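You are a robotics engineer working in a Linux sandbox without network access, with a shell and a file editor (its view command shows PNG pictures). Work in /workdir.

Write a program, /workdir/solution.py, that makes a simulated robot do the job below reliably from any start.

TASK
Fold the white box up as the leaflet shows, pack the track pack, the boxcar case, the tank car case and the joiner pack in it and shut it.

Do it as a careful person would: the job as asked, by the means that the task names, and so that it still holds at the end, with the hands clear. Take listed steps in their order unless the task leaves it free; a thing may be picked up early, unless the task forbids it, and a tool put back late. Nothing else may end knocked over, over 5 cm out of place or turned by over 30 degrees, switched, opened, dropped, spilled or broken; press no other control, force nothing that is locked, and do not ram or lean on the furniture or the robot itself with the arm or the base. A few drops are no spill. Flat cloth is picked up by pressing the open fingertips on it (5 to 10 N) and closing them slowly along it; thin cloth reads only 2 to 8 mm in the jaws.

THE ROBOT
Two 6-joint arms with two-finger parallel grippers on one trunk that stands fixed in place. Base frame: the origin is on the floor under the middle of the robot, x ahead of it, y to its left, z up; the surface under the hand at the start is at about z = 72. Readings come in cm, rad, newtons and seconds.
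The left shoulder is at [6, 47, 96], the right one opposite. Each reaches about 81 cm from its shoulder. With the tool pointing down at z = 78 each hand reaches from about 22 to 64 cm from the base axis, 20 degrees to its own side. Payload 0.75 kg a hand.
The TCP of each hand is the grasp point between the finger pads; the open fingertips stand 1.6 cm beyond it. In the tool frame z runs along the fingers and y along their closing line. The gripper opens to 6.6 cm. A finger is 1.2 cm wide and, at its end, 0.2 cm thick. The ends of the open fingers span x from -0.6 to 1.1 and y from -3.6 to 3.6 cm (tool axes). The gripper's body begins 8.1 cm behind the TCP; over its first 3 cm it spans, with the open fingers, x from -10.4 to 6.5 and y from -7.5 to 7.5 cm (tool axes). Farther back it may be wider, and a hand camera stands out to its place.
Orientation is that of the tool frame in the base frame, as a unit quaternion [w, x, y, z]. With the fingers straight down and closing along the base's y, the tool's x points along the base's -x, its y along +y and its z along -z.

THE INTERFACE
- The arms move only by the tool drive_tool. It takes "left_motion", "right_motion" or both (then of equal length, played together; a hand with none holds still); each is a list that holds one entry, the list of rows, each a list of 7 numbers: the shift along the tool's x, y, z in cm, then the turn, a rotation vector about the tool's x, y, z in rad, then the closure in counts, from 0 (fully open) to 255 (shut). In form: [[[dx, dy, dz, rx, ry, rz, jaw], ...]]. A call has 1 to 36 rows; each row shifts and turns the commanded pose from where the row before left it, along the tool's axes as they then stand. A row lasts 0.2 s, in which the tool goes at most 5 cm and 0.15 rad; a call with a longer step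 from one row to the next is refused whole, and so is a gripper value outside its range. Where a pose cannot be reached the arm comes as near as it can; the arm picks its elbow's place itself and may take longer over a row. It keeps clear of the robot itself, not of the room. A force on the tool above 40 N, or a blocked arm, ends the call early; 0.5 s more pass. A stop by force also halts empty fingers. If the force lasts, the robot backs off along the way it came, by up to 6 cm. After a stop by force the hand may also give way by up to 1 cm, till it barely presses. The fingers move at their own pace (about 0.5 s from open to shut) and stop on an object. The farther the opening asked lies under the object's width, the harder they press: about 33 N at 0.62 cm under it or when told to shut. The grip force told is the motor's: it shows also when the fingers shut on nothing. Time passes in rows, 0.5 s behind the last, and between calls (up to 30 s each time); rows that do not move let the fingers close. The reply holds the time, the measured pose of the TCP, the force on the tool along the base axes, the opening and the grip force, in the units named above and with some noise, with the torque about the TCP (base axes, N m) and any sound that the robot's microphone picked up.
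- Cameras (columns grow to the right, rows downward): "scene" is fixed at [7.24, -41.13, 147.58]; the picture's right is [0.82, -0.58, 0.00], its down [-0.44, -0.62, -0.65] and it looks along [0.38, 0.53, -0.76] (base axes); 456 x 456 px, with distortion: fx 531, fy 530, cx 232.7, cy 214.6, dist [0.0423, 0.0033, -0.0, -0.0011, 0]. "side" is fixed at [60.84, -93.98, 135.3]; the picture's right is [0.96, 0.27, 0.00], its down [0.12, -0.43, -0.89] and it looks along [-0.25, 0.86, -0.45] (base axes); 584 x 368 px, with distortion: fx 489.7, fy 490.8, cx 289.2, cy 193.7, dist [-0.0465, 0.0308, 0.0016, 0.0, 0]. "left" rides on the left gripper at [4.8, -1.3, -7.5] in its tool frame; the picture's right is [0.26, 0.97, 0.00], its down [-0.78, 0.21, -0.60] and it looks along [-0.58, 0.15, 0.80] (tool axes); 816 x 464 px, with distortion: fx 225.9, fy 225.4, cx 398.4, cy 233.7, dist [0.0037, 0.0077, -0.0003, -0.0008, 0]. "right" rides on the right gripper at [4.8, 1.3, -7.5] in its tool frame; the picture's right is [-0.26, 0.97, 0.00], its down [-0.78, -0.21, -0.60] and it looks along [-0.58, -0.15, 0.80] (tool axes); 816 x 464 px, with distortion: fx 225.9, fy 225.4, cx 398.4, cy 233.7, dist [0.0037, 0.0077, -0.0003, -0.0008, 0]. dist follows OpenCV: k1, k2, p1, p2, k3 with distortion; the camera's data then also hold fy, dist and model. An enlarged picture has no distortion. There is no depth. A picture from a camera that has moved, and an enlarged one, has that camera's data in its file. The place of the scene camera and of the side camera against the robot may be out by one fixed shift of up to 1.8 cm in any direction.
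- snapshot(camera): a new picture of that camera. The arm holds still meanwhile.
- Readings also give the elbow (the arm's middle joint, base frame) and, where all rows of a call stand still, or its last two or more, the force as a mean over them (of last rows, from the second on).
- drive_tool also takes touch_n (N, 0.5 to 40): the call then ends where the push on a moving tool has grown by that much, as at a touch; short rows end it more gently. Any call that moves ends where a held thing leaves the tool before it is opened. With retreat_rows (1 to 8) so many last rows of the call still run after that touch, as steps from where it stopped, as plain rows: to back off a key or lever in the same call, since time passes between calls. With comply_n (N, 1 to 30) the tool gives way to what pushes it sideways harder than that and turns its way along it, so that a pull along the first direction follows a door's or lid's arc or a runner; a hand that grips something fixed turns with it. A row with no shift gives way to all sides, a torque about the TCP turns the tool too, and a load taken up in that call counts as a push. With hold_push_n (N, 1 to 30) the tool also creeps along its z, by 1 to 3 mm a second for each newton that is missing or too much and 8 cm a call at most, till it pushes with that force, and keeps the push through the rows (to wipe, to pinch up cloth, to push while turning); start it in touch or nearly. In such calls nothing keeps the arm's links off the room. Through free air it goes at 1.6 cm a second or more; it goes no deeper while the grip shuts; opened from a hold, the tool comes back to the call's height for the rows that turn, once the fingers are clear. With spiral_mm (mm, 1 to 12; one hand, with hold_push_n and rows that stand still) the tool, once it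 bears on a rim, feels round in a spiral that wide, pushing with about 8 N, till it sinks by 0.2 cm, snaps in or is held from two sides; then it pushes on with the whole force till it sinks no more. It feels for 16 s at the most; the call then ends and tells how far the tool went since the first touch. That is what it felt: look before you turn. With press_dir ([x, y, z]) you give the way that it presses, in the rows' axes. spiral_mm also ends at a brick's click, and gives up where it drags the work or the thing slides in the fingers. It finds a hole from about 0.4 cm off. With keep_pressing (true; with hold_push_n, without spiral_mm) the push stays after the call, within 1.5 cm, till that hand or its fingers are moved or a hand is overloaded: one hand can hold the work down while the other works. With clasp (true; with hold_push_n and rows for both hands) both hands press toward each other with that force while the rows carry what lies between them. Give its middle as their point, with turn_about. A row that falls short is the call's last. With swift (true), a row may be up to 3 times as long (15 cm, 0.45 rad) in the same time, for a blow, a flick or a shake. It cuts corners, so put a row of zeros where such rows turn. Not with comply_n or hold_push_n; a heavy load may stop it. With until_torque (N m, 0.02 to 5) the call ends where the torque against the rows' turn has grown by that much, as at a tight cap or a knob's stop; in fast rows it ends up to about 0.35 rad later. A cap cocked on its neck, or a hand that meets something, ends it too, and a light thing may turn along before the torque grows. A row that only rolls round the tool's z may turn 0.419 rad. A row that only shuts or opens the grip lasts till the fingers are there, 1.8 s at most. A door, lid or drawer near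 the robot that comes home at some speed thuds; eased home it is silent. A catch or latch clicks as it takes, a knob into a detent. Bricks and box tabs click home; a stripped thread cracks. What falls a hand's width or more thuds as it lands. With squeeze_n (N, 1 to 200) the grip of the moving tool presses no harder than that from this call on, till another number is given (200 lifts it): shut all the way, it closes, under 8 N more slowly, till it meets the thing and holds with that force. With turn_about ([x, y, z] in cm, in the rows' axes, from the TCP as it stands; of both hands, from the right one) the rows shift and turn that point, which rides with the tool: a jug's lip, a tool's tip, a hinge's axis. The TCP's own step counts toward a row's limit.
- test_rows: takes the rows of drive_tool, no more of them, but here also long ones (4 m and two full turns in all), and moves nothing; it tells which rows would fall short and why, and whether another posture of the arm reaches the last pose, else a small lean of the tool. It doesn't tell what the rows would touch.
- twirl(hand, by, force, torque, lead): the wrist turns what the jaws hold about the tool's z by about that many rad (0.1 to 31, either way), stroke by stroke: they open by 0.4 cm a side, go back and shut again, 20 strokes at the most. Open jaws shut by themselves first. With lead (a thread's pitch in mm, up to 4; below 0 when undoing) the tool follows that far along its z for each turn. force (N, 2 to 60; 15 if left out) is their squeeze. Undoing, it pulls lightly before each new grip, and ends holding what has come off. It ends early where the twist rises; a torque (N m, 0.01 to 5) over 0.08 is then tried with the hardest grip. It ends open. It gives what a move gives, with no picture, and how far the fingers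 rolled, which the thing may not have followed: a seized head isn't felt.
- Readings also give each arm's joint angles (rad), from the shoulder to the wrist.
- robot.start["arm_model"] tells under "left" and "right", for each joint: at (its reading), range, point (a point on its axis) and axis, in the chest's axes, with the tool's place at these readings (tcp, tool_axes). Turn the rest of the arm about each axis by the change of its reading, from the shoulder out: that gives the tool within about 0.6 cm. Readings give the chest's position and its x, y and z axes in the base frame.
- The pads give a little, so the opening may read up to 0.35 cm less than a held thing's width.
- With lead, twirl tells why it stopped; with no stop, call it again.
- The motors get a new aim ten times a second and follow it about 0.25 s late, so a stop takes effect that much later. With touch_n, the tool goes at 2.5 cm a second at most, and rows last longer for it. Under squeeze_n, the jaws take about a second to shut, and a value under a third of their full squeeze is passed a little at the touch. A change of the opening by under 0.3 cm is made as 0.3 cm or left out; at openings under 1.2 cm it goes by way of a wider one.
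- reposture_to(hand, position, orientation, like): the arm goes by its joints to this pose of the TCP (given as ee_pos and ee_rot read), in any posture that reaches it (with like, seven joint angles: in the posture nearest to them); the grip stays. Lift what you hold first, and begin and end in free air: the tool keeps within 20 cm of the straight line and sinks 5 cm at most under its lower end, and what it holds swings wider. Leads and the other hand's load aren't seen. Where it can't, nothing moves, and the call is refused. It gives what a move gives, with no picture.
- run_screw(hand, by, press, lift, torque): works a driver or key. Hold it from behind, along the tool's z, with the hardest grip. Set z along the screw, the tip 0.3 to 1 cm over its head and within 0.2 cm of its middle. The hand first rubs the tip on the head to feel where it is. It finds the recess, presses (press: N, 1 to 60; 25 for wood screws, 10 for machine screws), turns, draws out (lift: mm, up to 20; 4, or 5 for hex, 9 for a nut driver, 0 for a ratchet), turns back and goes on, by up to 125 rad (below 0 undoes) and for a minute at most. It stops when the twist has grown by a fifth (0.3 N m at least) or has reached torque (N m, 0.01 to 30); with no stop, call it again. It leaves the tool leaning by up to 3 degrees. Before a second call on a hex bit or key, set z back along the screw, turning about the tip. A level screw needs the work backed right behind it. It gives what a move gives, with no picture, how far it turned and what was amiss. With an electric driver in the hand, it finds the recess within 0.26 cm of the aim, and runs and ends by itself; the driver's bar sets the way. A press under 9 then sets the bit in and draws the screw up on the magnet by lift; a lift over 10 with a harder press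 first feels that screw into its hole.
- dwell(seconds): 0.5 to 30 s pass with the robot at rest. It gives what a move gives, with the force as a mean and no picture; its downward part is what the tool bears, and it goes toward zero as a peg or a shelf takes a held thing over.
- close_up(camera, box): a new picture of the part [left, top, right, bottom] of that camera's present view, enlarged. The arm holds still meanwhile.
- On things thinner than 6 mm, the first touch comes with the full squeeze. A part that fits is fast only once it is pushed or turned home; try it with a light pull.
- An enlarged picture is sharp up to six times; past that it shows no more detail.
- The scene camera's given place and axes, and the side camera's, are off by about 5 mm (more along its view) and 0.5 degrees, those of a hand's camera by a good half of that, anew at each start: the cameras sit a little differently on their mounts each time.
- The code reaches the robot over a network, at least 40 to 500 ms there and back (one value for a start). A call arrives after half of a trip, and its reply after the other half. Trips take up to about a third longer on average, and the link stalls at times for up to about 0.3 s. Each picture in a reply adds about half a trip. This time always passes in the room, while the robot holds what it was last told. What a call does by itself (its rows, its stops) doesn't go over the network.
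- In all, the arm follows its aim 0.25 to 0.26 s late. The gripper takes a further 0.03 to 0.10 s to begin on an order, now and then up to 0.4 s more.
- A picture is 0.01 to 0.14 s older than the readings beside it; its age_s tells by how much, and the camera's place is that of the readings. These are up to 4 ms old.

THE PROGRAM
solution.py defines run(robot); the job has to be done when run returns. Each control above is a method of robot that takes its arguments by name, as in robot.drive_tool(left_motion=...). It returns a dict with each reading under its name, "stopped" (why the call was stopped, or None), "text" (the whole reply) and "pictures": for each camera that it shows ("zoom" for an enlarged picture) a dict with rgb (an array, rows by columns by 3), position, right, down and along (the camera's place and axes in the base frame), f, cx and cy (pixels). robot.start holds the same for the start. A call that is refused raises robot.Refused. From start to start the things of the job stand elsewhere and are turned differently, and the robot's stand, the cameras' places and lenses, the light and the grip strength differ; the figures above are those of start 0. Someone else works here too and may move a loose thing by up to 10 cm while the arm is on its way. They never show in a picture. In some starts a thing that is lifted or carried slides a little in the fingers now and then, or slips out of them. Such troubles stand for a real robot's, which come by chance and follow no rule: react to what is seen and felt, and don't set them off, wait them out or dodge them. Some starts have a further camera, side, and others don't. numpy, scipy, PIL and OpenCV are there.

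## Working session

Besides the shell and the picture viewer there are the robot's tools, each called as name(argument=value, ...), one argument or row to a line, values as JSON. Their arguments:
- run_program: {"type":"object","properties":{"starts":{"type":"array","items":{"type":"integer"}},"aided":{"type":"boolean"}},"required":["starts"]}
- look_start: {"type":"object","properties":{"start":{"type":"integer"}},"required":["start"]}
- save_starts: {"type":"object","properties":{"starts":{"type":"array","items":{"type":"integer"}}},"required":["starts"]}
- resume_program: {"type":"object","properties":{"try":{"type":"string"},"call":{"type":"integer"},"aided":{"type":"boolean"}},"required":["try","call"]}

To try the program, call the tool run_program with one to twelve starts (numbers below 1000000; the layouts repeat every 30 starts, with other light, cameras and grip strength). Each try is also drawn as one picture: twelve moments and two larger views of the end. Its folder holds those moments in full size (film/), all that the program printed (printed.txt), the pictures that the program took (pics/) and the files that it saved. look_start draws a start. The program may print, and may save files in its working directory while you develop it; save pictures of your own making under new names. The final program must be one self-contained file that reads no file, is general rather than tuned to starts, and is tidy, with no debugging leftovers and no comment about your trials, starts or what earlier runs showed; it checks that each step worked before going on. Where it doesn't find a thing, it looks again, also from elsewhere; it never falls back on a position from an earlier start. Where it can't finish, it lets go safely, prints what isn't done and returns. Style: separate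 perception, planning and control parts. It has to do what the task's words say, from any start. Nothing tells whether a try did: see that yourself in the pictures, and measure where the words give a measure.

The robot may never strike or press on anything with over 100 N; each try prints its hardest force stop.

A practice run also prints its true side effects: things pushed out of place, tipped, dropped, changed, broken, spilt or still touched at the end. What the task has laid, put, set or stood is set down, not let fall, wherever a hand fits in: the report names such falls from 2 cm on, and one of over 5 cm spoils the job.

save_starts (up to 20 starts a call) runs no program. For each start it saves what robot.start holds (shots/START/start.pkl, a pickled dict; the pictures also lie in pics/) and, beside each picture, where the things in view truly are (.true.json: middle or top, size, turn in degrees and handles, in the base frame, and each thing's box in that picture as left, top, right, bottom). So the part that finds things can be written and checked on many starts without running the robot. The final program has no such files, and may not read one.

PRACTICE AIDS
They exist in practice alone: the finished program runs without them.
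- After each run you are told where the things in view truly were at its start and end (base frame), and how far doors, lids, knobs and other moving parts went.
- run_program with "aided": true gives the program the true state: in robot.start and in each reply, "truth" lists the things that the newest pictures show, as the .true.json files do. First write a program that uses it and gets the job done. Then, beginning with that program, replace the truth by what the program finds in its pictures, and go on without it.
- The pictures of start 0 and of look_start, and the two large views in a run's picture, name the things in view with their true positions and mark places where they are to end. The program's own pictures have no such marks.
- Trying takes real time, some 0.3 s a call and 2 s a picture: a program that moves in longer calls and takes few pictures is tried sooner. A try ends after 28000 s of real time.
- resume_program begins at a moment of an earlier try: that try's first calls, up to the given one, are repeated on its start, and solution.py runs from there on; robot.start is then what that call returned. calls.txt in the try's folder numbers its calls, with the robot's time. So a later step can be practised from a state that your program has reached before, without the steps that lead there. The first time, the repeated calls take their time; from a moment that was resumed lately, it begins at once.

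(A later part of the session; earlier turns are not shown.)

```bash
cd /workdir && sed -n 331,600p dev/f/c_planning.py
```

```text
        footing = np.where(points[..., 2] < 0.5, points[..., 0] - self.edge, EASY)
        ease[fine] = np.minimum(ease[fine], np.minimum(self.gaps(points, ignore), footing).min(1, initial=EASY))
        return ease, q

    def rate(self, way, places, paths, ignore=()):
        """How well a way would do with the frame of its paths at each of these places."""
        ratings = np.full(len(places), EASY if way.cost < EASY else -1)
        spins = Rotation.from_euler('z', places[:, 2:], degrees=True).as_matrix()
        for arm, goals in paths:
            last = np.full((len(places), 6), np.nan)
            for goal in goals:
                live = np.flatnonzero(ratings > -0.5)
                p = spins[live] @ goal['p'] + places[live] * [1, 1, 0]
                ease, q = self.ease(arm, p, spins[live] @ goal['R'], goal['w'], ignore)
                ratings[live] = np.minimum(ratings[live], np.where((np.abs(q - last[live]) > 2.3).any(1), -1, ease))
                last[live] = q
        return np.minimum(np.where(ratings > 0, ratings * (1 - way.cost / EASY), ratings - way.cost), way.limit)

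    def fitness(self, way, box, places=None):
        """How well a way would do with the box at each of these places, or where it is."""
        ratings = self.rate(way, box.place[None] if places is None else places, way.poses(box.moved((0, 0, 0))))
        return ratings[0] if places is None else ratings

    def holding(self, box):
        """This room with the open box among the things that stand in it."""
        room = copy.copy(self)
        room.slabs = {**self.slabs, 'box': Slab((18.6, 17.2, 5.3), place=box.place),
                      'lid': Slab((18, 18, 17), place=box.at(0, 19) + box['yaw'] * Z)}
        return room

    def access(self, way, shifts=np.zeros((1, 3))):
        """How well a way can get at its pack, after each of these shifts of it."""
        ignore = ['board', *(self.slabs if way.pack.base == FLOOR else [way.name])]
        return self.rate(way, shifts, [(way.arm, way.reaches())], ignore)

    def raking(self, rakes, stows):
        """The best way to rake a pack, and the shift that makes it easy to take."""
        way = max(rakes, key=lambda way: self.access(way)[0])
        pack, shifts = way.pack, around(0, (12, 12, 0), (1.5, 1.5, 1))
        ignore, ends = [way.name, 'board'][:1 + (pack.base > 0)], pack.place * [1, 1, 0] + shifts
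        start, *later = (self.gaps(pack.outline() * [1, 1, 0] + t * shifts[:, None], ignore).min(1) for t in steps(-0.25, 1, 0.25))
        rest = -self.slabs['board'].outside(ends) - 3 if pack.base > 0 else ends[:, 0] - self.edge - 6
        free = (np.min(later, 0) > np.minimum(start, 1) - 0.1) & (rest > min(0, rest[len(rest) // 2] - 0.1))
        ratings = np.minimum(np.max([self.access(stow, shifts) for stow in stows], 0), 1.5)
        lengths = np.linalg.norm(shifts, axis=1)
        merit = np.where(free & (self.access(way, shifts) > 0) & (lengths > 2.5), ratings - lengths / 25, -np.inf)
        if self.access(way)[0] <= 0 or np.isinf(merit.max()):
            raise Trouble(f'no hand can reach the {way.name}')
        return way, shifts[merit.argmax()]

    def best(self, ways, box, places=None):
        return np.max([self.fitness(way, box, places) for way in ways], 0)

    def choose(self, ways, box):
        ratings = [self.fitness(way, box) for way in ways]
        if max(ratings) < 0:
            raise Trouble('no hand can reach the work')
        return ways[np.argmax(ratings)]

    def space(self, box, places):
        """How much room the box itself has at each place."""
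        points = border(box.moved((0, 0, 0)))[::3]
        return np.minimum(self.gaps(placed(points, places)).min(1), places[:, 0] - self.edge - 4)

    def site(self, box, ways, movers, wishes=(), near=None, staying=0.4):
        """Where one of the movers should get the box for one of the ways, and if it can be for the wishes too."""
        places = PLACES
        if isinstance(movers[0], Drag):
            places = np.unique(PLACES * [1, 1, 0] + box['yaw'] * Z, axis=0)
        ratings = self.best(ways, box, places)
        places, ratings = places[ratings > 0], ratings[ratings > 0]
        reaches = [np.minimum(self.fitness(way, box), self.fitness(way, box, places)) for way in movers]
        spaces = [self.space(box, places), self.space(box, (places + box.place) / 2) + 1]
        here = min(self.best(ways, box), self.space(box, box.place[None])[0] + 1)
        places, ratings = np.r_[[box.place], places], np.r_[here, np.min([ratings, 2 * np.max(reaches, 0), *spaces], 0)]
        if ratings.max() <= 0:
            raise Trouble('there is no room for the next step')
        distances = np.linalg.norm((places - (box.place if near is None else near)) * [1, 1, 0.3], axis=1)
        merit = np.minimum(ratings, 2) - distances / 40 + staying * (np.arange(len(places)) == 0)
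        for wish in wishes:
            merit += 0.5 * (self.best(wish, box, places) > FAIR)
        return places[np.argmax(np.where(ratings > 0, merit, -np.inf))]


def overhead(hands, box, gap):
    """Whether each of a stack of hands (as points) keeps `gap` above whatever of the box is near it."""
    tall = border(box)[::3]
    tall = tall[tall[:, 2] > hands[..., 2].min() - gap]
    near = np.linalg.norm(hands[..., None, :2] - tall[:, :2], axis=-1) < 7
    return ~(near & (hands[..., None, 2] < tall[:, 2] + gap)).any((1, 2))


def route(room, box, arm, goal, other):
    """Goals that lead the hand up, across by its joints and down to the goal, clear of the room, box and other hand."""
    w, middle = goal.get('w', arm.w), np.array([35, 28 if arm.name == 'left' else -24])

    def above(p, R, height, inward):
        for extra in (0, 2, 4, 7, 11):
            point = np.r_[p[:2] + inward * (middle - p[:2]), max(p[2], height)] + extra * unit(arm.kin.shoulder - p)
            q = arm.kin.inverse(point, R)
            if arm.kin.margin(q) > -0.02:
                return [dict(q=q, w=w)]
        return []

    def clearance(stops):
        path = [a['q'] + (b['q'] - a['q']) * t for a, b in zip(stops, stops[1:]) for t in np.linspace(0, 1, 9)]
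        hands = np.array([p + hand_points(max(w, arm.w)) @ R.T for p, R in map(arm.kin.forward, path)])
        gap = min(room.gaps(hands).min(), hands[..., 2].min() - 3, apart(hands, other).min(), 1.5)
        return gap - 2 * (not overhead(hands, box, 1.5).all())

    ends, options = ((arm.p, arm.R), (goal['p'], goal['R'])), []
    for height, inward in (7, 0), (10, 0), (15, 0), (12, 0.4), (22, 0), (22, 0.4), (22, 0.8), (29, 0.4), (29, 0.8):
        stops = above(*ends[0], height, 0) + above(*ends[1], height, 0)
        if len(stops) == 2:
            stops[1:1] = [stop for end in ends if inward for stop in above(*end, height, inward)]
            options.append((clearance(stops) - 0.01 * len(options), stops))
            if options[-1][0] > 1.2:
                break
    if not options:
        raise Trouble(f'the {arm.name} hand finds no way to {np.round(goal["p"])}')
    first, *rest = max(options, key=lambda option: option[0])[1]
    return [dict(p=arm.kin.forward(first['q'])[0], F=0 * Z), *rest, goal]


class Lookouts:
    """Poses from which an arm can look at the table."""

    def __init__(self, arm, room):
        p = grid(np.arange(24, 63, 6.0), np.arange(-34, 56, 6.0), (9.5, 16, 23, 30))
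        bearings = Rotation.from_euler('z', np.arctan2(*(p - arm.kin.shoulder).T[1::-1])[:, None]).as_matrix()
        stances = [turn(Z, swing) @ turn(Y, -tilt) @ DOWN @ turn(Z, spin) for spin in range(-150, 151, 50)
                   for tilt, swing in ((0, 0), (25, 0), (25, 55), (25, -55), (45, 0), (45, 35), (45, -35))]
        p, R = np.tile(p, (len(stances), 1)), np.concatenate([bearings @ stance for stance in stances])
        ease, q = room.ease(arm, p, R, OPEN)
        hands = p[:, None] + hand_points(OPEN) @ np.swapaxes(R, 1, 2)
        fine = (ease > 2) & (hands[..., 2].min(1) > 7.5) & (np.abs(q[:, 3]) < 1.3)
        self.arm, self.p, self.R, self.q, self.hands = arm, p[fine], R[fine], q[fine], hands[fine]

    def sights(self, points, sample):
        """From each pose: the lines of sight to these points, and which of them a view like `sample` would show."""
        position, axes = self.arm.eye.seat
        lines = (points - (self.p + self.R @ position)[:, None]).astype(np.float32)
        pixels = sample.project(lines @ (self.R @ axes).astype(np.float32), (np.float32(0), np.eye(3, dtype=np.float32)))
        inner = np.pad(~sample.fingers[12:-12, 12:-12], 12)
        return lines, sample.pick(inner, pixels)

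    def seconds(self, q):
        change = np.abs(self.q - q)
        return np.maximum(3 * change[:, :3].sum(1), change[:, 3:].sum(1))

    def pick(self, merit, box, taken):
        """The best pose that keeps off the box and off the other hand."""
        for k in np.argsort(-merit)[:600]:
            if overhead(self.hands[k:k + 1], box, 2.5)[0] and apart(self.hands[k:k + 1], taken)[0] > 8:
                return k
        raise Trouble(f'the {self.arm.name} hand has nowhere to look from')

    def goals(self, picks):
        return [dict(p=self.p[k], R=self.R[k], w=OPEN) for k in picks]

    def varied(self, box, sample, count):
        """Views of the flat blank in postures as unlike as can be."""
        _, seen = self.sights(placed(flat_outline()[0][::3], box.place[None])[0], sample)
        counts = seen.sum(1) * (self.p[:, 2] < 25)
        fine = np.flatnonzero(counts >= min(24, np.percentile(counts, 92)))
        q = self.q[fine] * [2, 2, 2, 1, 1, 0.6]
        picks = [np.linalg.norm(q - q.mean(0), axis=1).argmin()]
        while len(picks) < count:
            picks.append(np.linalg.norm(q[:, None] - q[picks], axis=2).min(1).argmax())
        rest, order = list(fine[picks]), []
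        while rest:
            order.append(rest.pop(self.seconds(self.q[order[-1]] if order else self.arm.q)[rest].argmin()))
        return self.goals(order)

    def telling(self, box, names, sample, taken, earlier):
        """Two more overviews that tell most about the box's place and the named creases, for the way that they take."""
        use = np.flatnonzero((RIM | family(['wall top', 'lid'])) & ~buried(box))[::4]
        points, R = border(box)[use], frames(box)[0][BORDER_PANEL[use]]
        outs = np.einsum('nij,nj->ni', R, BORDER_OUT[use])
        nudges = {'x': 0.1, 'y': 0.1, 'yaw': 0.5, **dict.fromkeys(names, 1.5)}
        motions = np.array([border(box.but({key: box[key] + size}))[use] - points for key, size in nudges.items()], np.float32)
        lines, seen = self.sights(points, sample)
        ranges, planes = np.linalg.norm(lines, axis=2), np.cross(lines, np.cross(outs, R[..., 2]).astype(np.float32))
        level = (np.abs(R[:, 2, 2]) > 0.6) & ((lines * R[..., 2]).sum(2) * np.sign(R[:, 2, 2]) < -0.4 * ranges)
        seen &= (ranges > 17) & (level | RIM[use] & ((lines * outs).sum(2) < -0.45 * ranges))
        gains = seen / np.hypot(ranges / 300, 0.1) / (np.linalg.norm(planes, axis=2) + 0.3 * ranges)
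        J = np.einsum('cni,kni->ckn', planes * gains[..., None], motions)
        facts, known, picks = J @ np.swapaxes(J, 1, 2), np.eye(len(nudges)), []
        overview = 6 * (seen * np.minimum(1, 35 / ranges)).mean(1)
        for _ in range(2):
            merit = overview + np.linalg.slogdet(known + facts)[1] * 3 / len(nudges)
            merit -= 0.3 * self.seconds(self.q[picks[-1]] if picks else self.arm.q)
            for p in [*earlier, *self.p[picks]]:
                merit[np.linalg.norm(self.p - p, axis=1) < 10] = -np.inf
            picks.append(self.pick(merit, box, taken))
            known = known + facts[picks[-1]]
        return self.goals(picks)

    def over(self, points, box, sample, taken, count):
        """Steep views of as many of these points as can be had, from places apart."""
        lines, seen = self.sights(points, sample)
        ranges, picks = np.linalg.norm(lines, axis=2), []
        worth = seen * (-lines[..., 2] / ranges) * np.minimum(1, 28 / ranges)
        need = np.ones(len(points))
        for _ in range(count):
            merit = worth @ need / len(points) - 0.015 * self.seconds(self.q[picks[-1]] if picks else self.arm.q)
            for k in picks:
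                merit[np.linalg.norm(self.p - self.p[k], axis=1) < 10] = -np.inf
            picks.append(self.pick(merit, box, taken))
            need = need * (1 - 0.6 * worth[picks[-1]])
        return self.goals(picks)


class Repertoire:
    """All the ways to choose from, step by step."""

    def __init__(self, left, right):
        self.left, self.right, self.arms = left, right, (left, right)

    def movers(self, box):
        sides = [side for side, name in ((1, 'right side'), (-1, 'left side')) if box[name] > 70]
        if not sides:
            return Drag.all(arm=self.arms, spin=(0, 90, 180, 270))
        if box['back wall'] + box['lid'] > 70:
            return Pinch.all(arm=self.arms, side=sides, v=[-4], lean=(25, 40), flip=(1, -1))
        return Pinch.all(arm=self.arms, side=sides, v=(-4, 4), lean=(0, -25, 25), flip=(1, -1))

    def straddles(self, name):
        span = 5 if name == 'lid flap' else 3
        return Straddle.all(arm=self.arms, name=[name], along=(0, -span, span), flip=(1, -1))

    def twists(self, side, end):
        pins = Pin.all(arm=[self.right], side=[side], toward=(45, 70) if side > 0 else (60, 85, 110, 130), tilt=(20, 35, 48))
        return Twist.all(arm=[self.left], side=[side], end=[end], flip=(1, -1), pin=pins)

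    def curls(self, first, pinches=None):
        pinches = pinches or Pinch.all(arm=[self.left], side=[1], v=(3, 5), lean=[0], flip=(1, -1))
        return Curl.all(arm=[self.right], first=[first], pinch=pinches, tilt=(22,) if first else (22, 30))

    def scoops(self):
        return Scoop.all(left=[self.left], right=[self.right], tilt=(25, 35))

    def shuts(self):
        return Shut.all(left=[self.left], right=[self.right], tilt=(0, 12, 24))

    def stows(self, name, pack):
        return Stow.all(arm=self.arms, name=[name], pack=[pack], lean=(0, 15, -15, 30, -30), flip=(1, -1),
                        half=(0, 180), roll=(0, 8, -8))

    def rakes(self, name, pack):
        return Rake.all(arm=self.arms, name=[name], pack=[pack], tilt=(0, 15, 30, 45))
```

```bash
cd /workdir && cat dev/f/d_control.py
```

```text
# ======================================================================================================================
# Control
# ======================================================================================================================

FRICTION = np.array([4.5, 10, 7, 3, 3, 5]) * 1e-3
STIFFNESS = np.array([80.0, 270, 240, 30, 80, 20])
STILL = {}


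class Arm:
    """Moves one hand through goals, making up for joint offsets, sag, friction and give.

    A goal is a dict with any of: p and R (pose) or q (joint angles), w (opening), F (force to exert).
    """

    def __init__(self, rig, name):
        self.rig, self.name = rig, name
        self.nominal = Kinematics(rig.reply['arm_model'][name], np.round(rig.reply['chest position']) - TABLE)
        self.eye = Eye(self.nominal, rig.reply['pictures'][name], *self.reading())
        self.w, self.adrift = OPEN, True
        self.sync()

    @property
    def kin(self):
        return self.eye.kin

    def reading(self):
        R = Rotation.from_quat(np.roll(self.rig.reply[self.name + '_ee_rot'], -1)).as_matrix()
        return np.array(self.rig.reply[self.name + '_ee_pos']) - TABLE + TIP * R[:, 2], R

    def joints(self):
        return self.nominal.inverse(*self.reading())

    def pose(self):
        return self.kin.forward(self.joints())

    @property
    def width(self):
        return self.rig.reply[self.name + '_grip_width']

    def sync(self):
        """Takes the measured pose as the one aimed at, as the robot does after a stop."""
        self.q, self.command = self.joints(), self.reading()
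        self.p, self.R = self.pose()
        self.F, self.lead, self.bias = np.zeros(3), np.zeros(6), np.zeros(6)

    def anchor(self):
        """Rises a little with an absolute command, from which the rows' steps count."""
        self.sync()
        self.q, self.p = self.solve(self.p + Z, self.R), self.p + Z
        self.command = tip, R = self.aim(self.q, self.F)
        self.rig.call('reposture_to', hand=self.name, position=(tip - TIP * R[:, 2] + TABLE).tolist(),
                      orientation=np.roll(Rotation.from_matrix(R).as_quat(), 1).tolist(),
                      like=list(self.rig.reply[self.name + '_joint angles']))
        self.adrift = False

    def solve(self, p, R):
        q = self.kin.inverse(p, R)
        if self.kin.margin(q) < -0.03:
            raise Trouble(f'the {self.name} hand cannot reach {np.round(p, 1)}')
        return q

    def aim(self, q, force):
        """The pose to command so that the joints truly come to `q` while the fingertips exert `force`."""
        p, R, points, axes = self.kin.chain(q)
        upper, fore, hand = unit(points[2] - points[1]), unit(points[3] - points[2]), R[:, 2]
        levers = np.array([0 * hand, 18 * upper + 6 * fore + 3 * hand, 11 * fore + hand, 7 * hand, 6 * hand, 0 * hand])
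        sag = (np.cross(levers, -Z) * axes).sum(1) * 1e-3
        give = np.cross(axes, p - points) @ force / 100 / STIFFNESS
        return self.nominal.forward(q - sag + give + self.lead + self.bias)

    def row_count(self, goal, step, swing):
        if 'q' in goal:
            change = np.abs(goal['q'] - self.q)
            return max(change[:3].sum() * 60 / step, change[3:].sum() / swing / 1.5)
        return max(np.linalg.norm(goal.get('p', self.p) - self.p) / step,
                   np.linalg.norm(rotvec(self.R.T @ goal.get('R', self.R))) / swing,
                   np.linalg.norm(goal.get('F', self.F) - self.F) / 10)

    def aims(self, goal, count):
        """The commanded poses and openings that lead to a goal in `count` even steps."""
        p, R = self.kin.forward(goal['q']) if 'q' in goal else (goal.get('p', self.p), goal.get('R', self.R))
        w, force, twist = goal.get('w', self.w), goal.get('F', self.F), rotvec(self.R.T @ R)
        start, aims = self.q, []
        for t in np.arange(1, count + 1) / count:
            if 'q' in goal:
                q = start + (goal['q'] - start) * t
            else:
                q = self.solve(self.p + (p - self.p) * t, self.R @ rotation(twist * t))
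            if np.abs(q - self.q).max() > 1:
                raise Trouble(f'the {self.name} wrist would have to flip')
            self.lead, self.q = np.clip(self.lead + 3 * (q - self.q), -FRICTION, FRICTION), q
            aims.append((*self.aim(q, self.F + (force - self.F) * t), self.w + (w - self.w) * t))
        self.p, self.R, self.w, self.F = p, R, w, force
        return aims

    def encode(self, aims):
        rows = []
        for p, R, w in aims:
            (p0, R0), self.command = self.command, (p, R)
            shift = R0.T @ (p - TIP * R[:, 2] - p0 + TIP * R0[:, 2])
            rows.append(np.r_[shift, rotvec(R0.T @ R), np.clip(255 * (1 - w / OPEN), 0, 255)].tolist())
        return [rows]

    def go(self, *goals, **options):
        self.rig.play(*[{self: goal} for goal in goals], **options)

    def settle(self, rounds=2, tolerance=0.1):
        """Works off what the joints' friction has left of the way."""
        for _ in range(rounds):
            if np.linalg.norm(self.pose()[0] - self.p) < tolerance:
                return
            error = self.q - self.joints()
            lead = np.sign(error) * FRICTION
            off = np.abs(error) > 1e-3 * np.array([1, 1, 1, 2, 2, 4])
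            gain = np.where(np.abs(lead - self.lead) < 0.5 * FRICTION, 0.9, 0.4)
            self.bias, self.lead = self.bias + off * gain * error, np.where(off, lead, self.lead)
            self.go(STILL)

    def bear(self, low, high):
        """Changes the downward push, if it has to, so that it reads between `low` and `high`."""
        felt = self.rig.reply[self.name + '_force'][2]
        if not low <= felt <= high:
            self.go(dict(F=self.F + (felt - np.clip(felt, low + 2, high - 2)) * Z))

    def travel(self, goals):
        self.bias = np.zeros(6)
        self.go(*goals, STILL, STILL, step=4, swing=0.13)

    def hand(self):
        return self.p + hand_points(self.w) @ self.R.T

    def look(self):
        return View(self.rig.call('snapshot', camera=self.name)['pictures'][self.name], self.eye, self.width)


class Rig:
    """Both arms, and the line to the robot."""

    def __init__(self, robot):
        self.robot, self.reply = robot, robot.start
        self.left, self.right = self.arms = Arm(self, 'left'), Arm(self, 'right')
        self.clicks = 0

    def call(self, name, **arguments):
        try:
            reply = getattr(self.robot, name)(**arguments)
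        except self.robot.Refused as refusal:
            raise Trouble(str(refusal)) from None
        if 't' in reply:
            self.reply = reply
            self.clicks += ''.join(re.findall('heard.*', reply['text'])).count('click')
        return reply

    def wait(self, seconds):
        self.call('dwell', seconds=seconds)

    def play(self, *stages, step=3.0, swing=0.1, **options):
        """Plays stages, each a dict of arm to goal, with at most `step` cm and `swing` rad a row."""
        aims = {arm: [] for arm in self.arms if any(arm in stage for stage in stages)}
        before = {arm: dict(vars(arm)) for arm in aims}
        try:
            for stage in stages:
                count = max(1, *(int(np.ceil(arm.row_count(stage.get(arm, STILL), step, swing) - 1e-6)) for arm in aims))
                for arm in aims:
                    aims[arm] += arm.aims(stage.get(arm, STILL), count)
        except Trouble:
            for arm in aims:
                vars(arm).update(before[arm])
            raise
        self.send(aims, options)

    def send(self, aims, options):
        while any(aims.values()):
            aims = self.split(aims)
            reply = self.call('drive_tool', **{arm.name + '_motion': arm.encode(aims[arm][:36]) for arm in aims},
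                              **options)
            done = 36
            if reply['stopped'] and 'left the tool' in reply['stopped']:
                done = min(int(re.search(r'row (\d+)', reply['stopped'])[1]), max(map(len, aims.values())) - 1)
                for arm in self.arms:
                    arm.command = arm.reading()
            elif reply['stopped'] or 'out of reach' in reply['text']:
                for arm in self.arms:
                    arm.sync()
                    arm.adrift = True
                raise Trouble(reply['stopped'] or 'a pose was out of reach')
            aims = {arm: rest[done:] for arm, rest in aims.items()}

    @staticmethod
    def split(aims):
        """Cuts steps that are too long for one row."""
        rows, last = {arm: [] for arm in aims}, {arm: arm.command for arm in aims}
        for targets in zip(*aims.values()):
            moves = {arm: (p - last[arm][0], rotvec(last[arm][1].T @ R), w) for arm, (p, R, w) in zip(aims, targets)}
            count = 1 + int(max(max(np.linalg.norm(d) / 4.6, np.linalg.norm(r) / 0.145) for d, r, _ in moves.values()))
            for arm, (shift, twist, w) in moves.items():
                p, R = last[arm]
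                rows[arm] += [(p + shift * t, R @ rotation(twist * t), w) for t in np.arange(1, count + 1) / count]
                last[arm] = rows[arm][-1][:2]
        return rows
```

```bash
cd /workdir && sed -n 1,270p dev/f/e_job.py
```

```text
# ======================================================================================================================
# The job
# ======================================================================================================================

PRESS = 20
GAP = 0.55


def springback(angle):
    """Where a crease comes to rest after it was bent this far."""
    return max(0.0, 0.58 * (angle - 12))


class Bench:
    """Knows where everything is, and gets hands and box to where the steps need them."""

    def __init__(self, robot):
        self.rig = Rig(robot)
        self.left, self.right = self.arms = self.rig.arms
        self.ways = Repertoire(*self.arms)
        self.box = self.room = None
        self.views, self.doubts, self.samples, self.lookouts = [], (), {}, {}

    def other(self, arm):
        return self.right if arm is self.left else self.left

    def travel(self, arm, goal):
        arm.travel(route(self.room, self.box, arm, goal, self.other(arm).hand()))

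    def park(self, arm):
        goal = dict(p=np.array([29.0, 47.0 if arm is self.left else -36.0, 25.0]), R=DOWN, w=OPEN)
        if np.linalg.norm(arm.p - goal['p']) > 3:
            self.travel(arm, goal)

    def looks(self, arm, goals):
        views = []
        for goal in goals:
            self.travel(arm, goal)
            views.append(arm.look())
        return views

    def first_looks(self, shift):
        views = []
        for x, ys, spins in ((36, (30, -20), (0, 0)), (40, (25, -22), (-90, 90)), (40, (42, -5), (70, -70))):
            goals = {arm: dict(q=arm.solve(np.array([x, y, 24.0]) + shift, turn(Z, spin) @ DOWN), w=OPEN)
                     for arm, y, spin in zip(self.arms, ys, spins)}
            self.rig.play(goals, STILL, STILL, step=4, swing=0.13)
            views += [arm.look() for arm in self.arms]
        self.samples = dict(zip(self.arms, views))
        return views

    def survey(self, attempt):
        """Finds the flat blank, and calibrates both arms on it. Then maps what stands around it."""
        eyes = [arm.eye for arm in self.arms]
        views = self.first_looks(np.array([-3.0, 4.0, 1.0]) * (0, 1, -1)[attempt % 3])
        box, matches = find_blank(views)
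        matches = [edges for edges in matches if edges.convincing()]
        if len(matches) < 2:
            raise Trouble('the flat box is not to be seen')
        self.box = calibrate(box, matches, eyes, (8, 3, 1, 1))
        self.map_room(views)
        for arm in self.arms:
            self.park(self.other(arm))
            for goal in self.lookouts[arm].varied(self.box, self.samples[arm], 8):
                views += self.looks(arm, [goal])
                matches += [edges for edges in [align(self.box, views[-1])] if edges.convincing()]
                self.box = calibrate(self.box, matches, eyes, (3, 1))
        for reach in (3, 2):
            matches = [Edges(self.box, view).match(reach) for view in views]
            self.box = calibrate(self.box, matches, eyes, (0.7,))
        if any(sum(edges.convincing() for edges in matches if edges.view.eye is eye) < 7 for eye in eyes):
            raise Trouble('the views of the flat box do not agree')
        self.map_room(views)

    def map_room(self, views):
        for arm in self.arms:
            balance(arm.eye, self.box, views)
            arm.p, arm.R = arm.kin.forward(arm.q)
        self.room = Room(*find_table(views, self.box), find_leaflet(views, self.box))
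        for name, slab in {'board': BOARD, **PACKS}.items():
            base = 0 if slab is BOARD else BOARD.size[2]
            place, clearness = slab.find(views, base)
            if clearness > 0.2:
                self.room.slabs[name] = place, base
        self.lookouts = {arm: Lookouts(arm, self.room) for arm in self.arms}

    def expect(self, angles, *doubts):
        """Notes the angles that a move should leave, and the creases (dicts of name to range) to be looked at after it."""
        self.box, self.doubts = self.box.but(angles), doubts

    def observe(self, arm):
        """Looks at the box till its place and the creases in doubt are known."""
        names, views, spots = [name for ranges in self.doubts for name in ranges], [], []
        for attempt in range(3):
            goals = self.lookouts[arm].telling(self.box, names, self.samples[arm], self.other(arm).hand(), spots)
            views, spots = views + self.looks(arm, goals), spots + [goal['p'] for goal in goals]
            for wide in False, True:
                box = track(self.box, views, self.doubts, wide)
                evidence = Evidence(box, views)
                if evidence.share() > 0.6 - 0.05 * attempt and all(map(evidence.confirms, names)):
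                    self.box, self.views, self.doubts = box, views, ()
                    return
        raise Trouble('the box does not look as expected')

    def approach(self, arm, goal):
        """Goes to a pose above the work, and makes sure that the box is still where it was seen."""
        self.travel(arm, goal)
        seen = self.box
        if Evidence(seen, [arm.look()]).share() > 0.5:
            return
        self.observe(arm)
        if np.abs((self.box.place - seen.place) * [1, 1, 0.3]).max() > 0.6:
            raise Trouble('the box is no longer where it was')
        self.travel(arm, goal)

    def arrange(self, *needs, near=None):
        """Moves the box if it must be, so that each need can be met. Gives the best way for each."""
        for _ in range(4):
            if near is None and min(self.room.best(ways, self.box) for ways in needs) > 0.9:
                break
            place = self.room.site(self.box, needs, self.ways.movers(self.box), near)
            if np.allclose(place, self.box.place):
                break
            self.shift(place)
            near = None
        return [self.room.choose(ways, self.box) for ways in needs]

    def shift(self, place):
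        ends = np.array([self.box.place, place])
        way = max(self.ways.movers(self.box), key=lambda way: self.room.fitness(way, self.box, ends).min())
        arm, path = way.arm, [self.box.moved(ends[0] + (ends[1] - ends[0]) * t) for t in steps(0, 1, 0.25)]
        self.park(self.other(arm))
        if isinstance(way, Drag):
            self.approach(arm, way.pose(self.box, 6))
            arm.go(way.pose(self.box, 1.5), STILL)
            arm.settle()
            arm.go(dict(way.pose(self.box), F=-10 * Z), step=0.7)
            self.box = path[-1]
            arm.go(*map(way.pose, path), STILL, step=1.2)
            arm.go(dict(way.pose(self.box, 2), F=0 * Z))
        else:
            self.pinch(way)
            self.box = path[-1]
            arm.go(*[way.pose(box, 3.4) for box in path], STILL, STILL, step=1.5, swing=0.06)
            arm.settle()
            self.let_go(arm, 4.5)
        self.observe(arm)

    def pinch(self, way):
        arm = way.arm
        self.approach(arm, dict(backed(way.pose(self.box), 4.2), w=3.0))
        arm.settle()
        arm.go(way.pose(self.box), step=1)
        arm.go(dict(w=0), STILL, squeeze_n=200)

    @staticmethod
    def let_go(arm, distance, w=2.5):
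        arm.go(dict(w=w), STILL, dict(p=arm.p - distance * arm.R[:, 2], F=0 * Z), step=1.5)

    def withdraw(self):
        """Opens the jaws a little and draws both hands back from whatever they are at."""
        for arm in self.arms:
            for distance in (7, 4, 2):
                try:
                    if arm.p[2] < 20:
                        self.let_go(arm, distance, min(OPEN, max(arm.width, 1) + 1))
                    break
                except Trouble:
                    continue


class Job(Bench):
    def stance(self, way):
        """How far the outer fingertip stands beyond the flap's edge, and the tool's roll."""
        p, R = way.arm.pose()
        return way.out @ (p - way.crease) + way.arm.width / 2 - way.length, np.degrees(np.arcsin(R[:, 2] @ way.out))

    def catch(self, way, lean=-1.3):
        """Stands the open jaws astride a flat flap and closes them on its edge; gives the roll that they end at."""
        arm, p = way.arm, way.crease + way.out * (way.length + GAP - OPEN / 2)
        arm.go(dict(p=p + 0.8 * Z, R=way.tool(-3), w=OPEN), STILL, STILL)
        arm.settle()
        for landing in range(3):
            arm.go(dict(p=p, F=-PRESS * Z), step=0.5)
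            gap = self.stance(way)[0]
            if abs(gap - GAP) < 0.25 or landing == 2:
                break
            p = p + way.out * (GAP - gap)
            arm.go(dict(F=0 * Z), dict(p=p + 0.5 * Z), STILL)
        arm.go(dict(R=way.tool(lean)), STILL)
        roll, error = lean, lean - self.stance(way)[1]
        if abs(error) > 0.25:
            roll += 1.3 * error
            arm.go(dict(R=way.tool(roll)), STILL)
        sweep = [dict(R=way.tool(roll + 0.3 * k), p=p - way.out * gap / 2 * min(1, k / 4)) for k in range(1, 7)]
        arm.go(*[goal for move in [dict(w=way.length - 0.4), *sweep] for goal in (move, STILL)], squeeze_n=6)
        return roll + 1.8

    def lift_edge(self, way):
        """Raises a flat flap by the friction on its edge, far enough to leave it a little bent. Tells if the edge held."""
        arm, roll = way.arm, self.catch(way)
        w = arm.width
        inside, held = w / 2 - way.out @ (arm.p - way.crease), w > way.length + 0.05
        for top, squeeze in (2.5, 6), (5, 9), (8, 11), (13, 12), (20, 12):
            if held:
                arm.go(*[way.pose(inside, t, w) for t in steps(roll, top, 1.5)], squeeze_n=squeeze)
                roll, held = top, arm.width > way.length - 0.2
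        w = max(arm.width, way.length)
        arm.go(*[way.pose(inside, t, w) for t in steps(roll, min(roll, 7), 5)], dict(way.pose(inside, min(roll, 6), w + 0.5), w=w + 0.5),
               dict(way.pose(inside, 1, OPEN), w=OPEN), dict(way.pose(inside, 1, OPEN, 0.5), F=0 * Z))
        return roll > 8

    def rock(self, way, rest, limit, hold):
        """Rolls the hand over its inner fingertip, which bends a flap further; from half way up, shuts it to `limit`."""
        arm, length = way.arm, way.length
        inside, start = min(OPEN - 0.45 - length * cosd(rest), length - 0.45), min(2.0, rest - 5)
        height = length * sind(rest - start) - inside * sind(start)

        def lead(roll):
            return np.degrees(np.arcsin(min(1, (height + inside * sind(roll)) / length, sind(rest + (90 - rest) * roll / 46))))

        def span(roll):
            return inside * cosd(roll) + length * cosd(lead(roll))

        def gripping(roll):
            return dict(way.pose(inside, roll, span(roll)), w=span(roll) - np.interp(lead(roll), [45, 65], [0.9, 0.1]))

        tilt = max([10] + [roll for roll in range(10, 47) if roll + lead(roll) <= limit])
        top = tilt + lead(tilt)
        arm.go(dict(way.pose(inside, start, OPEN, 0.6), w=OPEN), STILL, STILL, step=2)
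        arm.settle(tolerance=0.12)
        arm.go(dict(way.pose(inside, start, OPEN), F=-PRESS * Z), step=0.5)
        arm.go(dict(gripping(start), w=span(start)), gripping(start), STILL, STILL, squeeze_n=9)
        arm.go(*map(gripping, steps(start, tilt, 3.5)))
        if hold and rest > 45:
            narrowest = inside * (cosd(tilt) - sind(tilt) * np.tan(np.radians(limit - 90 - tilt)))
            folds, top = [dict(way.pose(inside, tilt, w), w=w) for w in steps(span(tilt), max(0.3, narrowest), 0.35)], limit
            arm.go(*folds, STILL, STILL, squeeze_n=200)
            self.rig.wait(hold)
            arm.go(*folds[::-2])
        back = [roll for roll in steps(tilt, start, 5) if roll + lead(roll) > springback(top) + 12] or [tilt]
        loose = span(back[-1]) + 0.7
        arm.go(*map(gripping, back), dict(way.pose(inside, back[-1], loose), w=loose), dict(way.pose(inside, 1, OPEN), w=OPEN),
               dict(way.pose(inside, 1, OPEN, 0.6), F=0 * Z))
        return springback(top)

    def raise_flap(self, name, least, limit, hold=0):
        """Bends a flap that lies on the table, again and again, till it stays up at `least` or more."""
        for _ in range(14):
            rest = self.box[name]
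            if rest >= least:
                return
            way, = self.arrange(self.ways.straddles(name))
            self.park(self.other(way.arm))
            self.approach(way.arm, dict(way.aim(self.box).pose(1, 0, OPEN, 7), w=OPEN))
            way.aim(self.box)
            self.expect({}, {name: FLAPS[name]})
            if rest < 4.5:
                expected = 6 * any(self.lift_edge(way) for _ in range(3))
            else:
                expected = self.rock(way, rest, limit + 2 * max(0, least + 3 - rest) * (rest > 78), hold)
            ears = [{ear: (-45, 12)} for ear in PANELS if PANELS[ear][0] == name and expected > 70]
            self.expect({name: expected}, {name: (max(-3, rest - 15), expected + 24)}, *ears)
            self.observe(way.arm)
        raise Trouble(f'the {name} does not stay up')

    def raise_sides(self):
        for name in 'right side', 'left side':
            self.raise_flap(name, 85, 152, 10)
```

```bash
cd /workdir && sed -n 271,560p dev/f/e_job.py; cat dev/hy.py; cat dev/hook.py
```

```text
    def twist(self, way, top):
        """Swings an ear to `top` and keeps it there a while, with the box pinned to the table."""
        arm, pin, rest = way.arm, way.pin, self.box[way.name]
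        self.approach(arm, dict(way.pose(self.box, rest, 7.5), w=3.0))
        box = self.box
        arm.settle()
        arm.go(way.pose(box, rest), step=1)
        self.travel(pin.arm, lifted(pin.pose(box), 1.5))
        pin.arm.settle()
        pin.arm.go(dict(pin.pose(box), F=-10 * Z), step=0.7)
        self.expect({way.name: 90}, {way.name: FLAPS[way.name]})
        arm.go(dict(w=0), STILL, squeeze_n=200)
        arm.go(*[way.pose(box, angle) for angle in steps(rest, top, 7.5)], STILL, STILL, swing=0.14)
        self.rig.wait(4)
        arm.go(*[way.pose(box, angle) for angle in steps(top, 92, 7.5)], dict(w=2.5), STILL, way.pose(box, 92, 7.5), swing=0.14)
        pin.arm.go(dict(F=0 * Z), backed(pin.pose(box), 6))
        self.park(pin.arm)

    def fold_ears(self):
        for side, end in itertools.product((1, -1), (-1, 1)):
            ways, tries = self.ways.twists(side, end), 0
            while not 85 < (rest := self.box[ways[0].name]) < 99:
                if (tries := tries + 1) > 3:
                    raise Trouble(f'the {ways[0].name} does not stay in')
                self.park(self.right)
                way, = self.arrange(ways)
                self.twist(way, 80 if rest > 95 else 154 + 4 * tries)
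                self.observe(way.arm)

    def latch(self, way, box):
        """Squeezes the doubled wall and drags its inner half down, till both tabs have clicked into their slots."""
        arm, clicks = way.arm, self.rig.clicks
        arm.settle(3)
        for w, z in (1.8, 1.6), (1.3, 1.3), (0.95, 1.0), (0.6, 0.7):
            arm.go(way.jaws(box, w, z), STILL, STILL, step=0.3)
        arm.go(dict(w=0), STILL, STILL)
        for squeeze in 12, 20, 200, 12, 20, 200:
            arm.go(dict(w=1.0), STILL, way.jaws(box, 1.0, 2.0), STILL, STILL, step=0.5)
            arm.go(dict(w=0), STILL, STILL, squeeze_n=squeeze)
            arm.go(dict(p=arm.p - Z, F=-15 * Z), STILL, STILL, dict(F=0 * Z), step=0.3)
            if self.rig.clicks >= clicks + 2:
                return True
        return False

    def fold_front(self):
        shut = {'front wall': 90, 'wall top': 90, 'inner wall': 90}
        end = self.room.site(self.box.but(shut), [self.ways.curls(False)], self.ways.movers(self.box))
        pinch = self.room.choose(self.ways.curls(False), self.box.moved(end)).pinch
        self.arrange(self.ways.curls(True, [pinch]), near=end)
        way = self.room.choose(self.ways.curls(False, [pinch]), self.box.moved(end))
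        self.park(self.right)
        self.pinch(pinch)
        start = self.box
        self.left.go(pinch.pose(start, roll=way.TILT), STILL, STILL, step=1, swing=0.05)
        self.left.settle()
        self.travel(self.right, way.pose(start, way.UNDER[0]))
        self.right.settle()
        self.right.go(way.pose(start, way.UNDER[1]), STILL, STILL, step=0.7)
        self.right.settle()
        path = [(start.moved(start.place + (end - start.place) * key[0]), key) for key in way.RISE + way.OVER]
        self.box = start.moved(end)
        self.expect(shut, {'front wall': (0, 105)}, {'wall top': (0, 105), 'inner wall': (0, 105)})
        self.rig.play(*[{self.left: pinch.pose(box), self.right: way.pose(box, key)} for box, key in path], STILL, STILL,
                      step=0.7, swing=0.06)
        clicked = self.latch(way, self.box)
        self.let_go(self.right, 9)
        self.let_go(self.left, 5)
        self.park(self.right)
        if clicked:
            self.expect({}, {'front wall': (30, 105)})
        self.observe(self.left)
        if not clicked or self.box['front wall'] < 80:
            raise Trouble('the front wall did not latch')

    def crease_lid(self):
        for name in 'right lid wing', 'left lid wing':
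            self.raise_flap(name, 92, 165, 8)
        self.raise_flap('lid flap', 42, 104)

    def raise_back(self):
        if self.box['back wall'] > 25:
            return
        way, = self.arrange(self.ways.scoops())
        left, right = self.arms
        self.park(left)
        self.approach(right, dict(way.clamp(self.box, z=7.5), w=2.5))
        box = self.box
        right.settle()
        right.go(way.clamp(box), step=1)
        right.settle()
        right.go(dict(w=0), STILL, squeeze_n=200)
        self.travel(left, way.behind(box))
        left.settle()
        right.go(way.clamp(box, way.PITCH), STILL, STILL, swing=0.05)
        left.go(dict(p=box.at(0, 26.5, 4.5)), step=1.5)
        self.expect({'back wall': 37, 'lid': 8}, {'back wall': (0, 70), 'lid': (-5, 35)})
        self.rig.play(*[{left: way.push(box, wall, 0), right: way.clamp(box, way.PITCH * share)}
                        for wall, share in ((20, 1), (30, 1), (40, 0.5), (50, 0))], step=1.5)
        rise = [way.push(box, wall, 0) for wall in steps(50, 90, 5)] + [way.push(box, 90, lid) for lid in steps(0, 25, 5)]
        left.go(*rise, step=1.5)
        self.rig.wait(6)
        left.go(*rise[::-1], *[way.push(box, wall, 0) for wall in steps(55, 20, 5)], way.behind(box), step=1.5)
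        self.let_go(right, 6)
        self.park(right)
        self.observe(left)
        if self.box['back wall'] <= 25:
            raise Trouble('the back wall does not stay up')

    def find_pack(self, name):
        """Looks for a pack where it was last seen, then all over the table. Notes its place and what it rests on."""
        for attempt in range(3):
            known = self.room.slabs.get(name) or self.room.slabs.get('board')
            centre = known[0][:2] if known and attempt < 2 else (np.array([42, 0]) + self.box.place[:2]) / 2
            arm, spread = self.left if centre[1] > 8 else self.right, (5, 14, 24)[attempt]
            points = grid(*(c + np.linspace(-spread, spread, 5) for c in centre), [2])
            self.park(self.other(arm))
            views = self.looks(arm, self.lookouts[arm].over(points, self.box, self.samples[arm], self.other(arm).hand(), 2 + attempt))
            if self.spot_pack(name, views):
                return
        raise Trouble(f'the {name} is not to be seen')

    def spot_pack(self, name, views, near=None):
        place, clearness = PACKS[name].find(views, 0.3, near)
        inside = (np.abs(self.box.local(place * [1, 1, 0])) < 8.5).all()
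        board = self.room.slabs.get('board')
        on_board = board and (np.abs(Box(*board[0]).local(place * [1, 1, 0])[:2]) < BOARD.size[:2] / 2).all()
        base = 2 * HALF_CARD if inside else BOARD.size[2] if on_board else 0.0
        place, clearness = PACKS[name].find(views, base, place)
        if clearness > 0.3:
            self.room.slabs[name] = place, base
        return clearness > 0.3

    def packed(self, name):
        if name not in self.room.slabs:
            return False
        place, base = self.room.slabs[name]
        corners = self.box.local(placed(PACKS[name].rim(base), place[None])[0])
        return (np.abs(corners[:, :2]) < [8.7, 8.0]).all()

    def takeable(self, name, mirror):
        """Of the ways to stow a pack that can take it from where it lies, the easiest one for each grasp."""
        rated = sorted(((self.room.rate_take(way), k, way) for k, way in enumerate(self.ways.stows(name, mirror))))
        return list({(way.arm, way.lean, way.flip): way for rating, _, way in rated if rating > 0}.values())

    def stow(self, name):
        if not (ways := self.takeable(name, 1)):
            raise Trouble(f'no hand can reach the {name}')
        self.arrange(ways)
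        way = max(ways, key=lambda way: min(self.room.rate_take(way), self.room.fitness(way, self.box)))
        arm, (place, base) = way.arm, self.room.slabs[name]
        self.park(self.other(arm))
        self.travel(arm, lifted(way.take(place, base), 6))
        if not self.spot_pack(name, [arm.look()], place) or np.linalg.norm(self.room.slabs[name][0][:2] - place[:2]) > 1.5:
            raise Trouble(f'the {name} is no longer where it was')
        take, put = way.take(*self.room.slabs[name]), way.put(self.box)
        arm.go(lifted(take, 2.5), STILL)
        arm.settle()
        arm.go(lifted(take, 0.3), STILL, step=1)
        arm.settle()
        arm.go(take, dict(w=0), STILL, STILL, squeeze_n=22)
        del take['w']
        for goals in [lifted(take, 1.5)], [lifted(take, way.CARRY), dict(q=arm.solve(lifted(put, way.CARRY)['p'], put['R']))], [lifted(put, 6)]:
            if abs(arm.width - way.width + 0.15) > 0.5:
                raise Trouble(f'the {name} is not in the jaws')
            arm.go(*goals, STILL, step=2.5)
        arm.settle()
        arm.go(lifted(put, 0.6), STILL, step=1.2)
        arm.settle()
        arm.go(lifted(put, -0.1), STILL, step=0.4)
        self.room.slabs[name] = np.r_[put['p'][:2], self.box['yaw'] + way.spot[2]], 2 * HALF_CARD
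        arm.go(dict(w=way.width + 0.8), STILL)
        arm.go(backed(put, 3), lifted(backed(put, 3), 6), step=2)
        self.observe(arm)
        if not self.spot_pack(name, self.views, self.room.slabs[name][0]):
            self.find_pack(name)
        if not self.packed(name):
            raise Trouble(f'the {name} is not in the box')
        del self.room.slabs[name]
        self.stowed.add(name)

    def pack(self):
        for name in PACKS:
            if name not in self.stowed:
                self.find_pack(name)
                self.stow(name)

    def lower_lid(self, way, box):
        left, right = self.arms
        self.travel(left, way.behind(box))
        left.go(way.push(box, min(20, box['back wall'] - 12), 0), *[way.push(box, wall, 0) for wall in steps(20, 90, 5)], STILL, step=1.5)
        left.go(*[way.push(box, 90, lid) for lid in steps(0, 48, 4)], STILL, step=1.5)
        left.go(*[way.push(box, 90, lid) for lid in steps(48, 74, 4)], STILL, step=1)
        left.go(way.astride(box, -8, 0), STILL, step=0.8)
        left.go(way.astride(box, -8, 6.55), STILL, step=0.4)
        left.go(way.astride(box, -20, 6.55), way.astride(box, -30, 6.55), swing=0.05)
        left.go(way.hinge(box), STILL, STILL, step=0.4)
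        left.settle()

    def tuck_in(self, way, box):
        left, right = self.arms
        touch = way.vee(box, 20, box['lid flap'])
        right.go(way.stop(box, -12.5, 5.5), way.stop(box, -13.5, 10), backed(touch, 3.5), backed(touch, 1.5), STILL, STILL)
        right.settle()
        right.go(touch, STILL, step=0.5)
        for gape, tuck in (20, 72), (20, 90), (19, 110), (15, 110), (11.5, 106):
            right.go(way.vee(box, gape, tuck), STILL, STILL, step=0.3)
            right.settle()
        right.go(way.press(box, 20, 4.6), way.press(box, 15, 6.5), STILL, step=0.5, swing=0.06)
        right.go(way.press(box, 15, 6.5, 2.2), dict(F=-5 * Z), STILL, STILL, step=0.4)
        self.rig.wait(10)
        left.go(dict(p=left.p - 5 * left.R[:, 2]), step=0.7)
        right.go(dict(F=0 * Z), dict(p=right.p + 3 * Z), step=0.4)

    def shut(self):
        way, = self.arrange(self.ways.shuts())
        self.park(self.left)
        self.approach(self.right, way.stop(self.box, -12.5, 7.5))
        box = self.box
        self.right.go(way.stop(box, -10.5, 4.5), STILL)
        self.right.settle()
        self.right.go(way.stop(box), step=0.7)
        self.right.settle()
        self.expect({'back wall': 60, 'lid': 40}, {'back wall': (30, 90), 'lid': (5, 100)})
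        self.lower_lid(way, box)
        self.tuck_in(way, box)
        self.expect({'back wall': 88, 'lid': 93}, *self.doubts)
        self.park(self.right)
        self.observe(self.left)
        if self.box['back wall'] + self.box['lid'] < 174:
            raise Trouble('the lid does not stay shut')

    def look_afresh(self):
        """After trouble: hands off, and nothing is taken for granted about the box's place."""
        self.withdraw()
        self.park(self.right)
        self.observe(self.left)

    def work(self):
        """Does the steps in their order, each till it has worked. Gives the names of those that are left undone."""
        todo = {'raise the side walls': self.raise_sides, 'fold the ears in': self.fold_ears,
                'latch the front wall': self.fold_front, 'crease the wings and the tuck flap': self.crease_lid,
                'raise the back wall': self.raise_back, 'pack the box': self.pack, 'shut the lid': self.shut}
        self.stowed = set()
        for arm in self.arms:
            arm.anchor(arm.p + Z)
        for attempt in range(4):
            try:
                self.survey(attempt)
                break
            except Trouble as trouble:
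                print('Surveying:', trouble)
        else:
            return list(todo)
        for name, step in list(todo.items()):
            for attempt in range(6):
                try:
                    if attempt:
                        self.look_afresh()
                    step()
                    del todo[name]
                    break
                except Trouble as trouble:
                    print(f'Trying to {name}: {trouble}')
            else:
                break
        return list(todo)


def run(robot):
    job = Job(robot)
    undone = job.work()
    job.withdraw()
    print('Not done: ' + ', '.join(undone) if undone else 'The box is folded, packed and shut.')


import traceback
AID=True; DIAG=open('diag.txt','w'); OBS=[]; APP=[]; STATES=[]; FRESH=set()
_note=note
def note(r): _note(r); FRESH.update(SEEN)
def short(k): return k if k in PLACE else ''.join(w[0] for w in k.split())
class Hybrid(Job):
    gauge=None
    def say(s,*a): print('#%d t%.0f'%(len(LOG),s.rig.reply['t']),*a,file=DIAG,flush=True)
    def state(s):
        r=s.room
        return copy.deepcopy(dict(n=len(LOG),box=s.box.state,gauge=s.gauge,stowed=getattr(s,'stowed',None),doubts=s.doubts,room=(r.edge,r.wall,r.leaflet.place,r.slabs),
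            arms={a.name:dict(mount=a.eye.mount,values=a.eye.values,grey=a.eye.grey,**{k:v for k,v in vars(a).items() if k not in('rig','nominal','eye')}) for a in s.arms}))
    def to_cal(s,x,y,yaw):
        t,c=s.gauge; return np.r_[Box(*c).at(*Box(*t).local(np.array([x,y,0.])))[:2],yaw+c[2]-t[2]]
    def truth(s,names=()):
        if not TRUTH: return None
        for name in names:
            if name not in FRESH:
                c=s.scene; d=true_box().on(name,*PANELS[name][1])+TABLE-c['position']; z=d@c['along']; H,W=c['rgb'].shape[:2]
                u=np.clip(c['cx']+c['f']*(d@c['right'])/z,30,W-30); v=np.clip(c['cy']+c['f']*(d@c['down'])/z,30,H-30)
                s.rig.call('close_up',camera='scene',box=[int(x) for x in(u-30,v-30,u+30,v+30)])
        b=true_box(); return b.moved(s.to_cal(*b.place))
    def survey(s,attempt):
        s.scene=s.rig.robot.start['pictures']['scene']; super().survey(attempt); r=s.room
        if TRUTH: s.gauge=true_box().place,s.box.place
        s.say('survey',s.box.place,s.gauge and s.gauge[0],'edge %.1f wall %.1f'%(r.edge,r.wall),r.leaflet.place,{k[:4]:v[0].round(1).tolist() for k,v in r.slabs.items()})
    def observe(s,arm):
        groups=s.doubts; names=[n for g in groups for n in g]; FRESH.clear(); n0=len(LOG); before=s.state(); err=None; t0=time.process_time()
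        try: super().observe(arm)
        except Trouble as e: err=e
        n1=len(LOG); T=s.truth(names); OBS.append(dict(before,n1=n1,arm=arm.name,groups=groups,got=None if err else s.box.state,true=T and T.state,fresh=set(FRESH),tilt=T and TRUTH['white box']['tilt']))
        pics=sum(e['name']=='snapshot' for e in LOG[n0:n1])
        if T is None:
            s.say('obs',len(OBS)-1,arm.name[0],pics,err or '',{short(k):round(float(s.box[k]),1) for k in[*PLACE,*names]})
            if err: raise err
            return
        d={k:s.box[k]-T[k] for k in[*PLACE,*names]}; bad=err or max(abs(d['x']),abs(d['y']),abs(d['yaw'])/4,*[abs(d[k])/14 for k in names])>0.5
        drift={short(k):(round(T[k]),round(s.box[k])) for k in FRESH if k in PANELS and k not in names and abs(T[k]-s.box[k])>4}
        s.say('obs',len(OBS)-1,arm.name[0],pics,'cpu%.0f'%(time.process_time()-t0),'FAIL '+str(err) if err else 'BAD' if bad else '',' '.join('%s %.1f(%+.1f)'%(short(k),T[k],d[k]) for k in d),drift or '','tilt %s'%TRUTH['white box']['tilt'] if TRUTH['white box']['tilt'] else '')
        if AID and bad:
            s.box=s.box.but({k:T[k] for k in[*PLACE,*names]}); s.doubts=()
        elif err: raise err
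        if AID: s.box=s.box.but({k:T[k] for k in FRESH if k in PANELS and abs(T[k]-s.box[k])>12})
    def approach(s,arm,goal):
        FRESH.clear(); before=s.state(); k=len(OBS)
        try: super().approach(arm,goal)
        finally:
            n1=[i for i in range(before['n'],len(LOG)) if LOG[i]['name']=='snapshot']; T=s.truth()
            if len(OBS)>k: s.say('app looked again')
            if n1: APP.append(dict(before,n1=n1[0]+1,true=T and T.state))
    def spot_pack(s,name,views,near=None):
        ok=super().spot_pack(name,views,near); t=TRUTH.get(name); got=s.room.slabs.get(name)
        if t and got:
            d=got[0]-s.to_cal(*t['centre'][:2],t['yaw']); d[2]=(d[2]+90)%180-90; s.say('spot',name[:5],ok,len(views),d,'base',got[1],t['foot_top_z'],t['tilt'])
        else: s.say('spot',name[:5],ok,got)
        return ok
    def look_afresh(s): s.say('afresh'); super().look_afresh()
    def shift(s,place): s.say('shift',s.box.place,place); super().shift(place)
    def lift_edge(s,way):
        r=super().lift_edge(way); s.say('lift',short(way.name),way.arm.name[0],way.along,way.flip,r); return r
    def latch(s,way,box): c=s.rig.clicks; r=super().latch(way,box); s.say('latch',r,s.rig.clicks-c); return r
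    def pack(s):
        for name in PACKS:
            for k in range(3):
                if name in s.stowed: break
                try:
                    if k: s.look_afresh()
                    s.find_pack(name); s.stow(name)
                except Trouble as e:
                    s.say('pack trouble',name,e)
                    if 'no hand can' in str(e) or 'no room' in str(e): break
def traced(name):
    f=getattr(Job,name)
    def g(s,*a):
        STATES.append(dict(s.state(),step=name,args=a)); TAG[0]=name; s.say('==',name,*a[:1])
        try: return f(s,*a)
        except Trouble as e: s.say('TROUBLE',e,[x.name+':%d'%x.lineno for x in traceback.extract_tb(e.__traceback__)[1:] if x.name not in('g','play','send','go')]); raise
    setattr(Hybrid,name,g)
for name in 'raise_flap fold_ears fold_front raise_back stow shut'.split(): traced(name)
def run(robot):
    note(robot.start); job=Hybrid(robot)
    try:
        undone=job.work(); job.withdraw(); print('undone',undone)
    except Exception: traceback.print_exc(limit=-3,file=DIAG); DIAG.flush(); print('CRASH')
    finally: save(robot,obs=OBS,app=APP,states=STATES)
import pickle, time
np.set_printoptions(precision=2,suppress=True,linewidth=200)
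LOG=[]; TRUTH={}; SEEN={}
def note(r):
    SEEN.clear(); SEEN.update({t['name'].replace('white box ',''):t for t in r.get('truth') or []}); TRUTH.update(SEEN)
_call=Rig.call
def logged(self,name,**k):
    r=_call(self,name,**k); note(r)
    LOG.append(dict(name=name,args=k,reply={a:b for a,b in r.items() if a!='pictures'},pics={c:{**{a:b for a,b in p.items() if a!='rgb'},'png':cv2.imencode('.jpg',p['rgb'],[1,97,cv2.IMWRITE_JPEG_SAMPLING_FACTOR,cv2.IMWRITE_JPEG_SAMPLING_FACTOR_444])[1]} for c,p in r.get('pictures',{}).items()},tag=TAG[0]))
    return r
TAG=[None]
Rig.call=logged
def save(robot,**more):
    st=dict(robot.start); st['pictures']={c:{a:b for a,b in p.items() if a!='rgb'} for c,p in st.get('pictures',{}).items()}
    pickle.dump(dict(start=st,log=LOG,**more),open('log.pkl','wb'))
def true_box():
    t=TRUTH['white box']; return Box(*t['centre'][:2],t['yaw'],{k:v['now'] for k,v in TRUTH.items() if 'now' in v})
```

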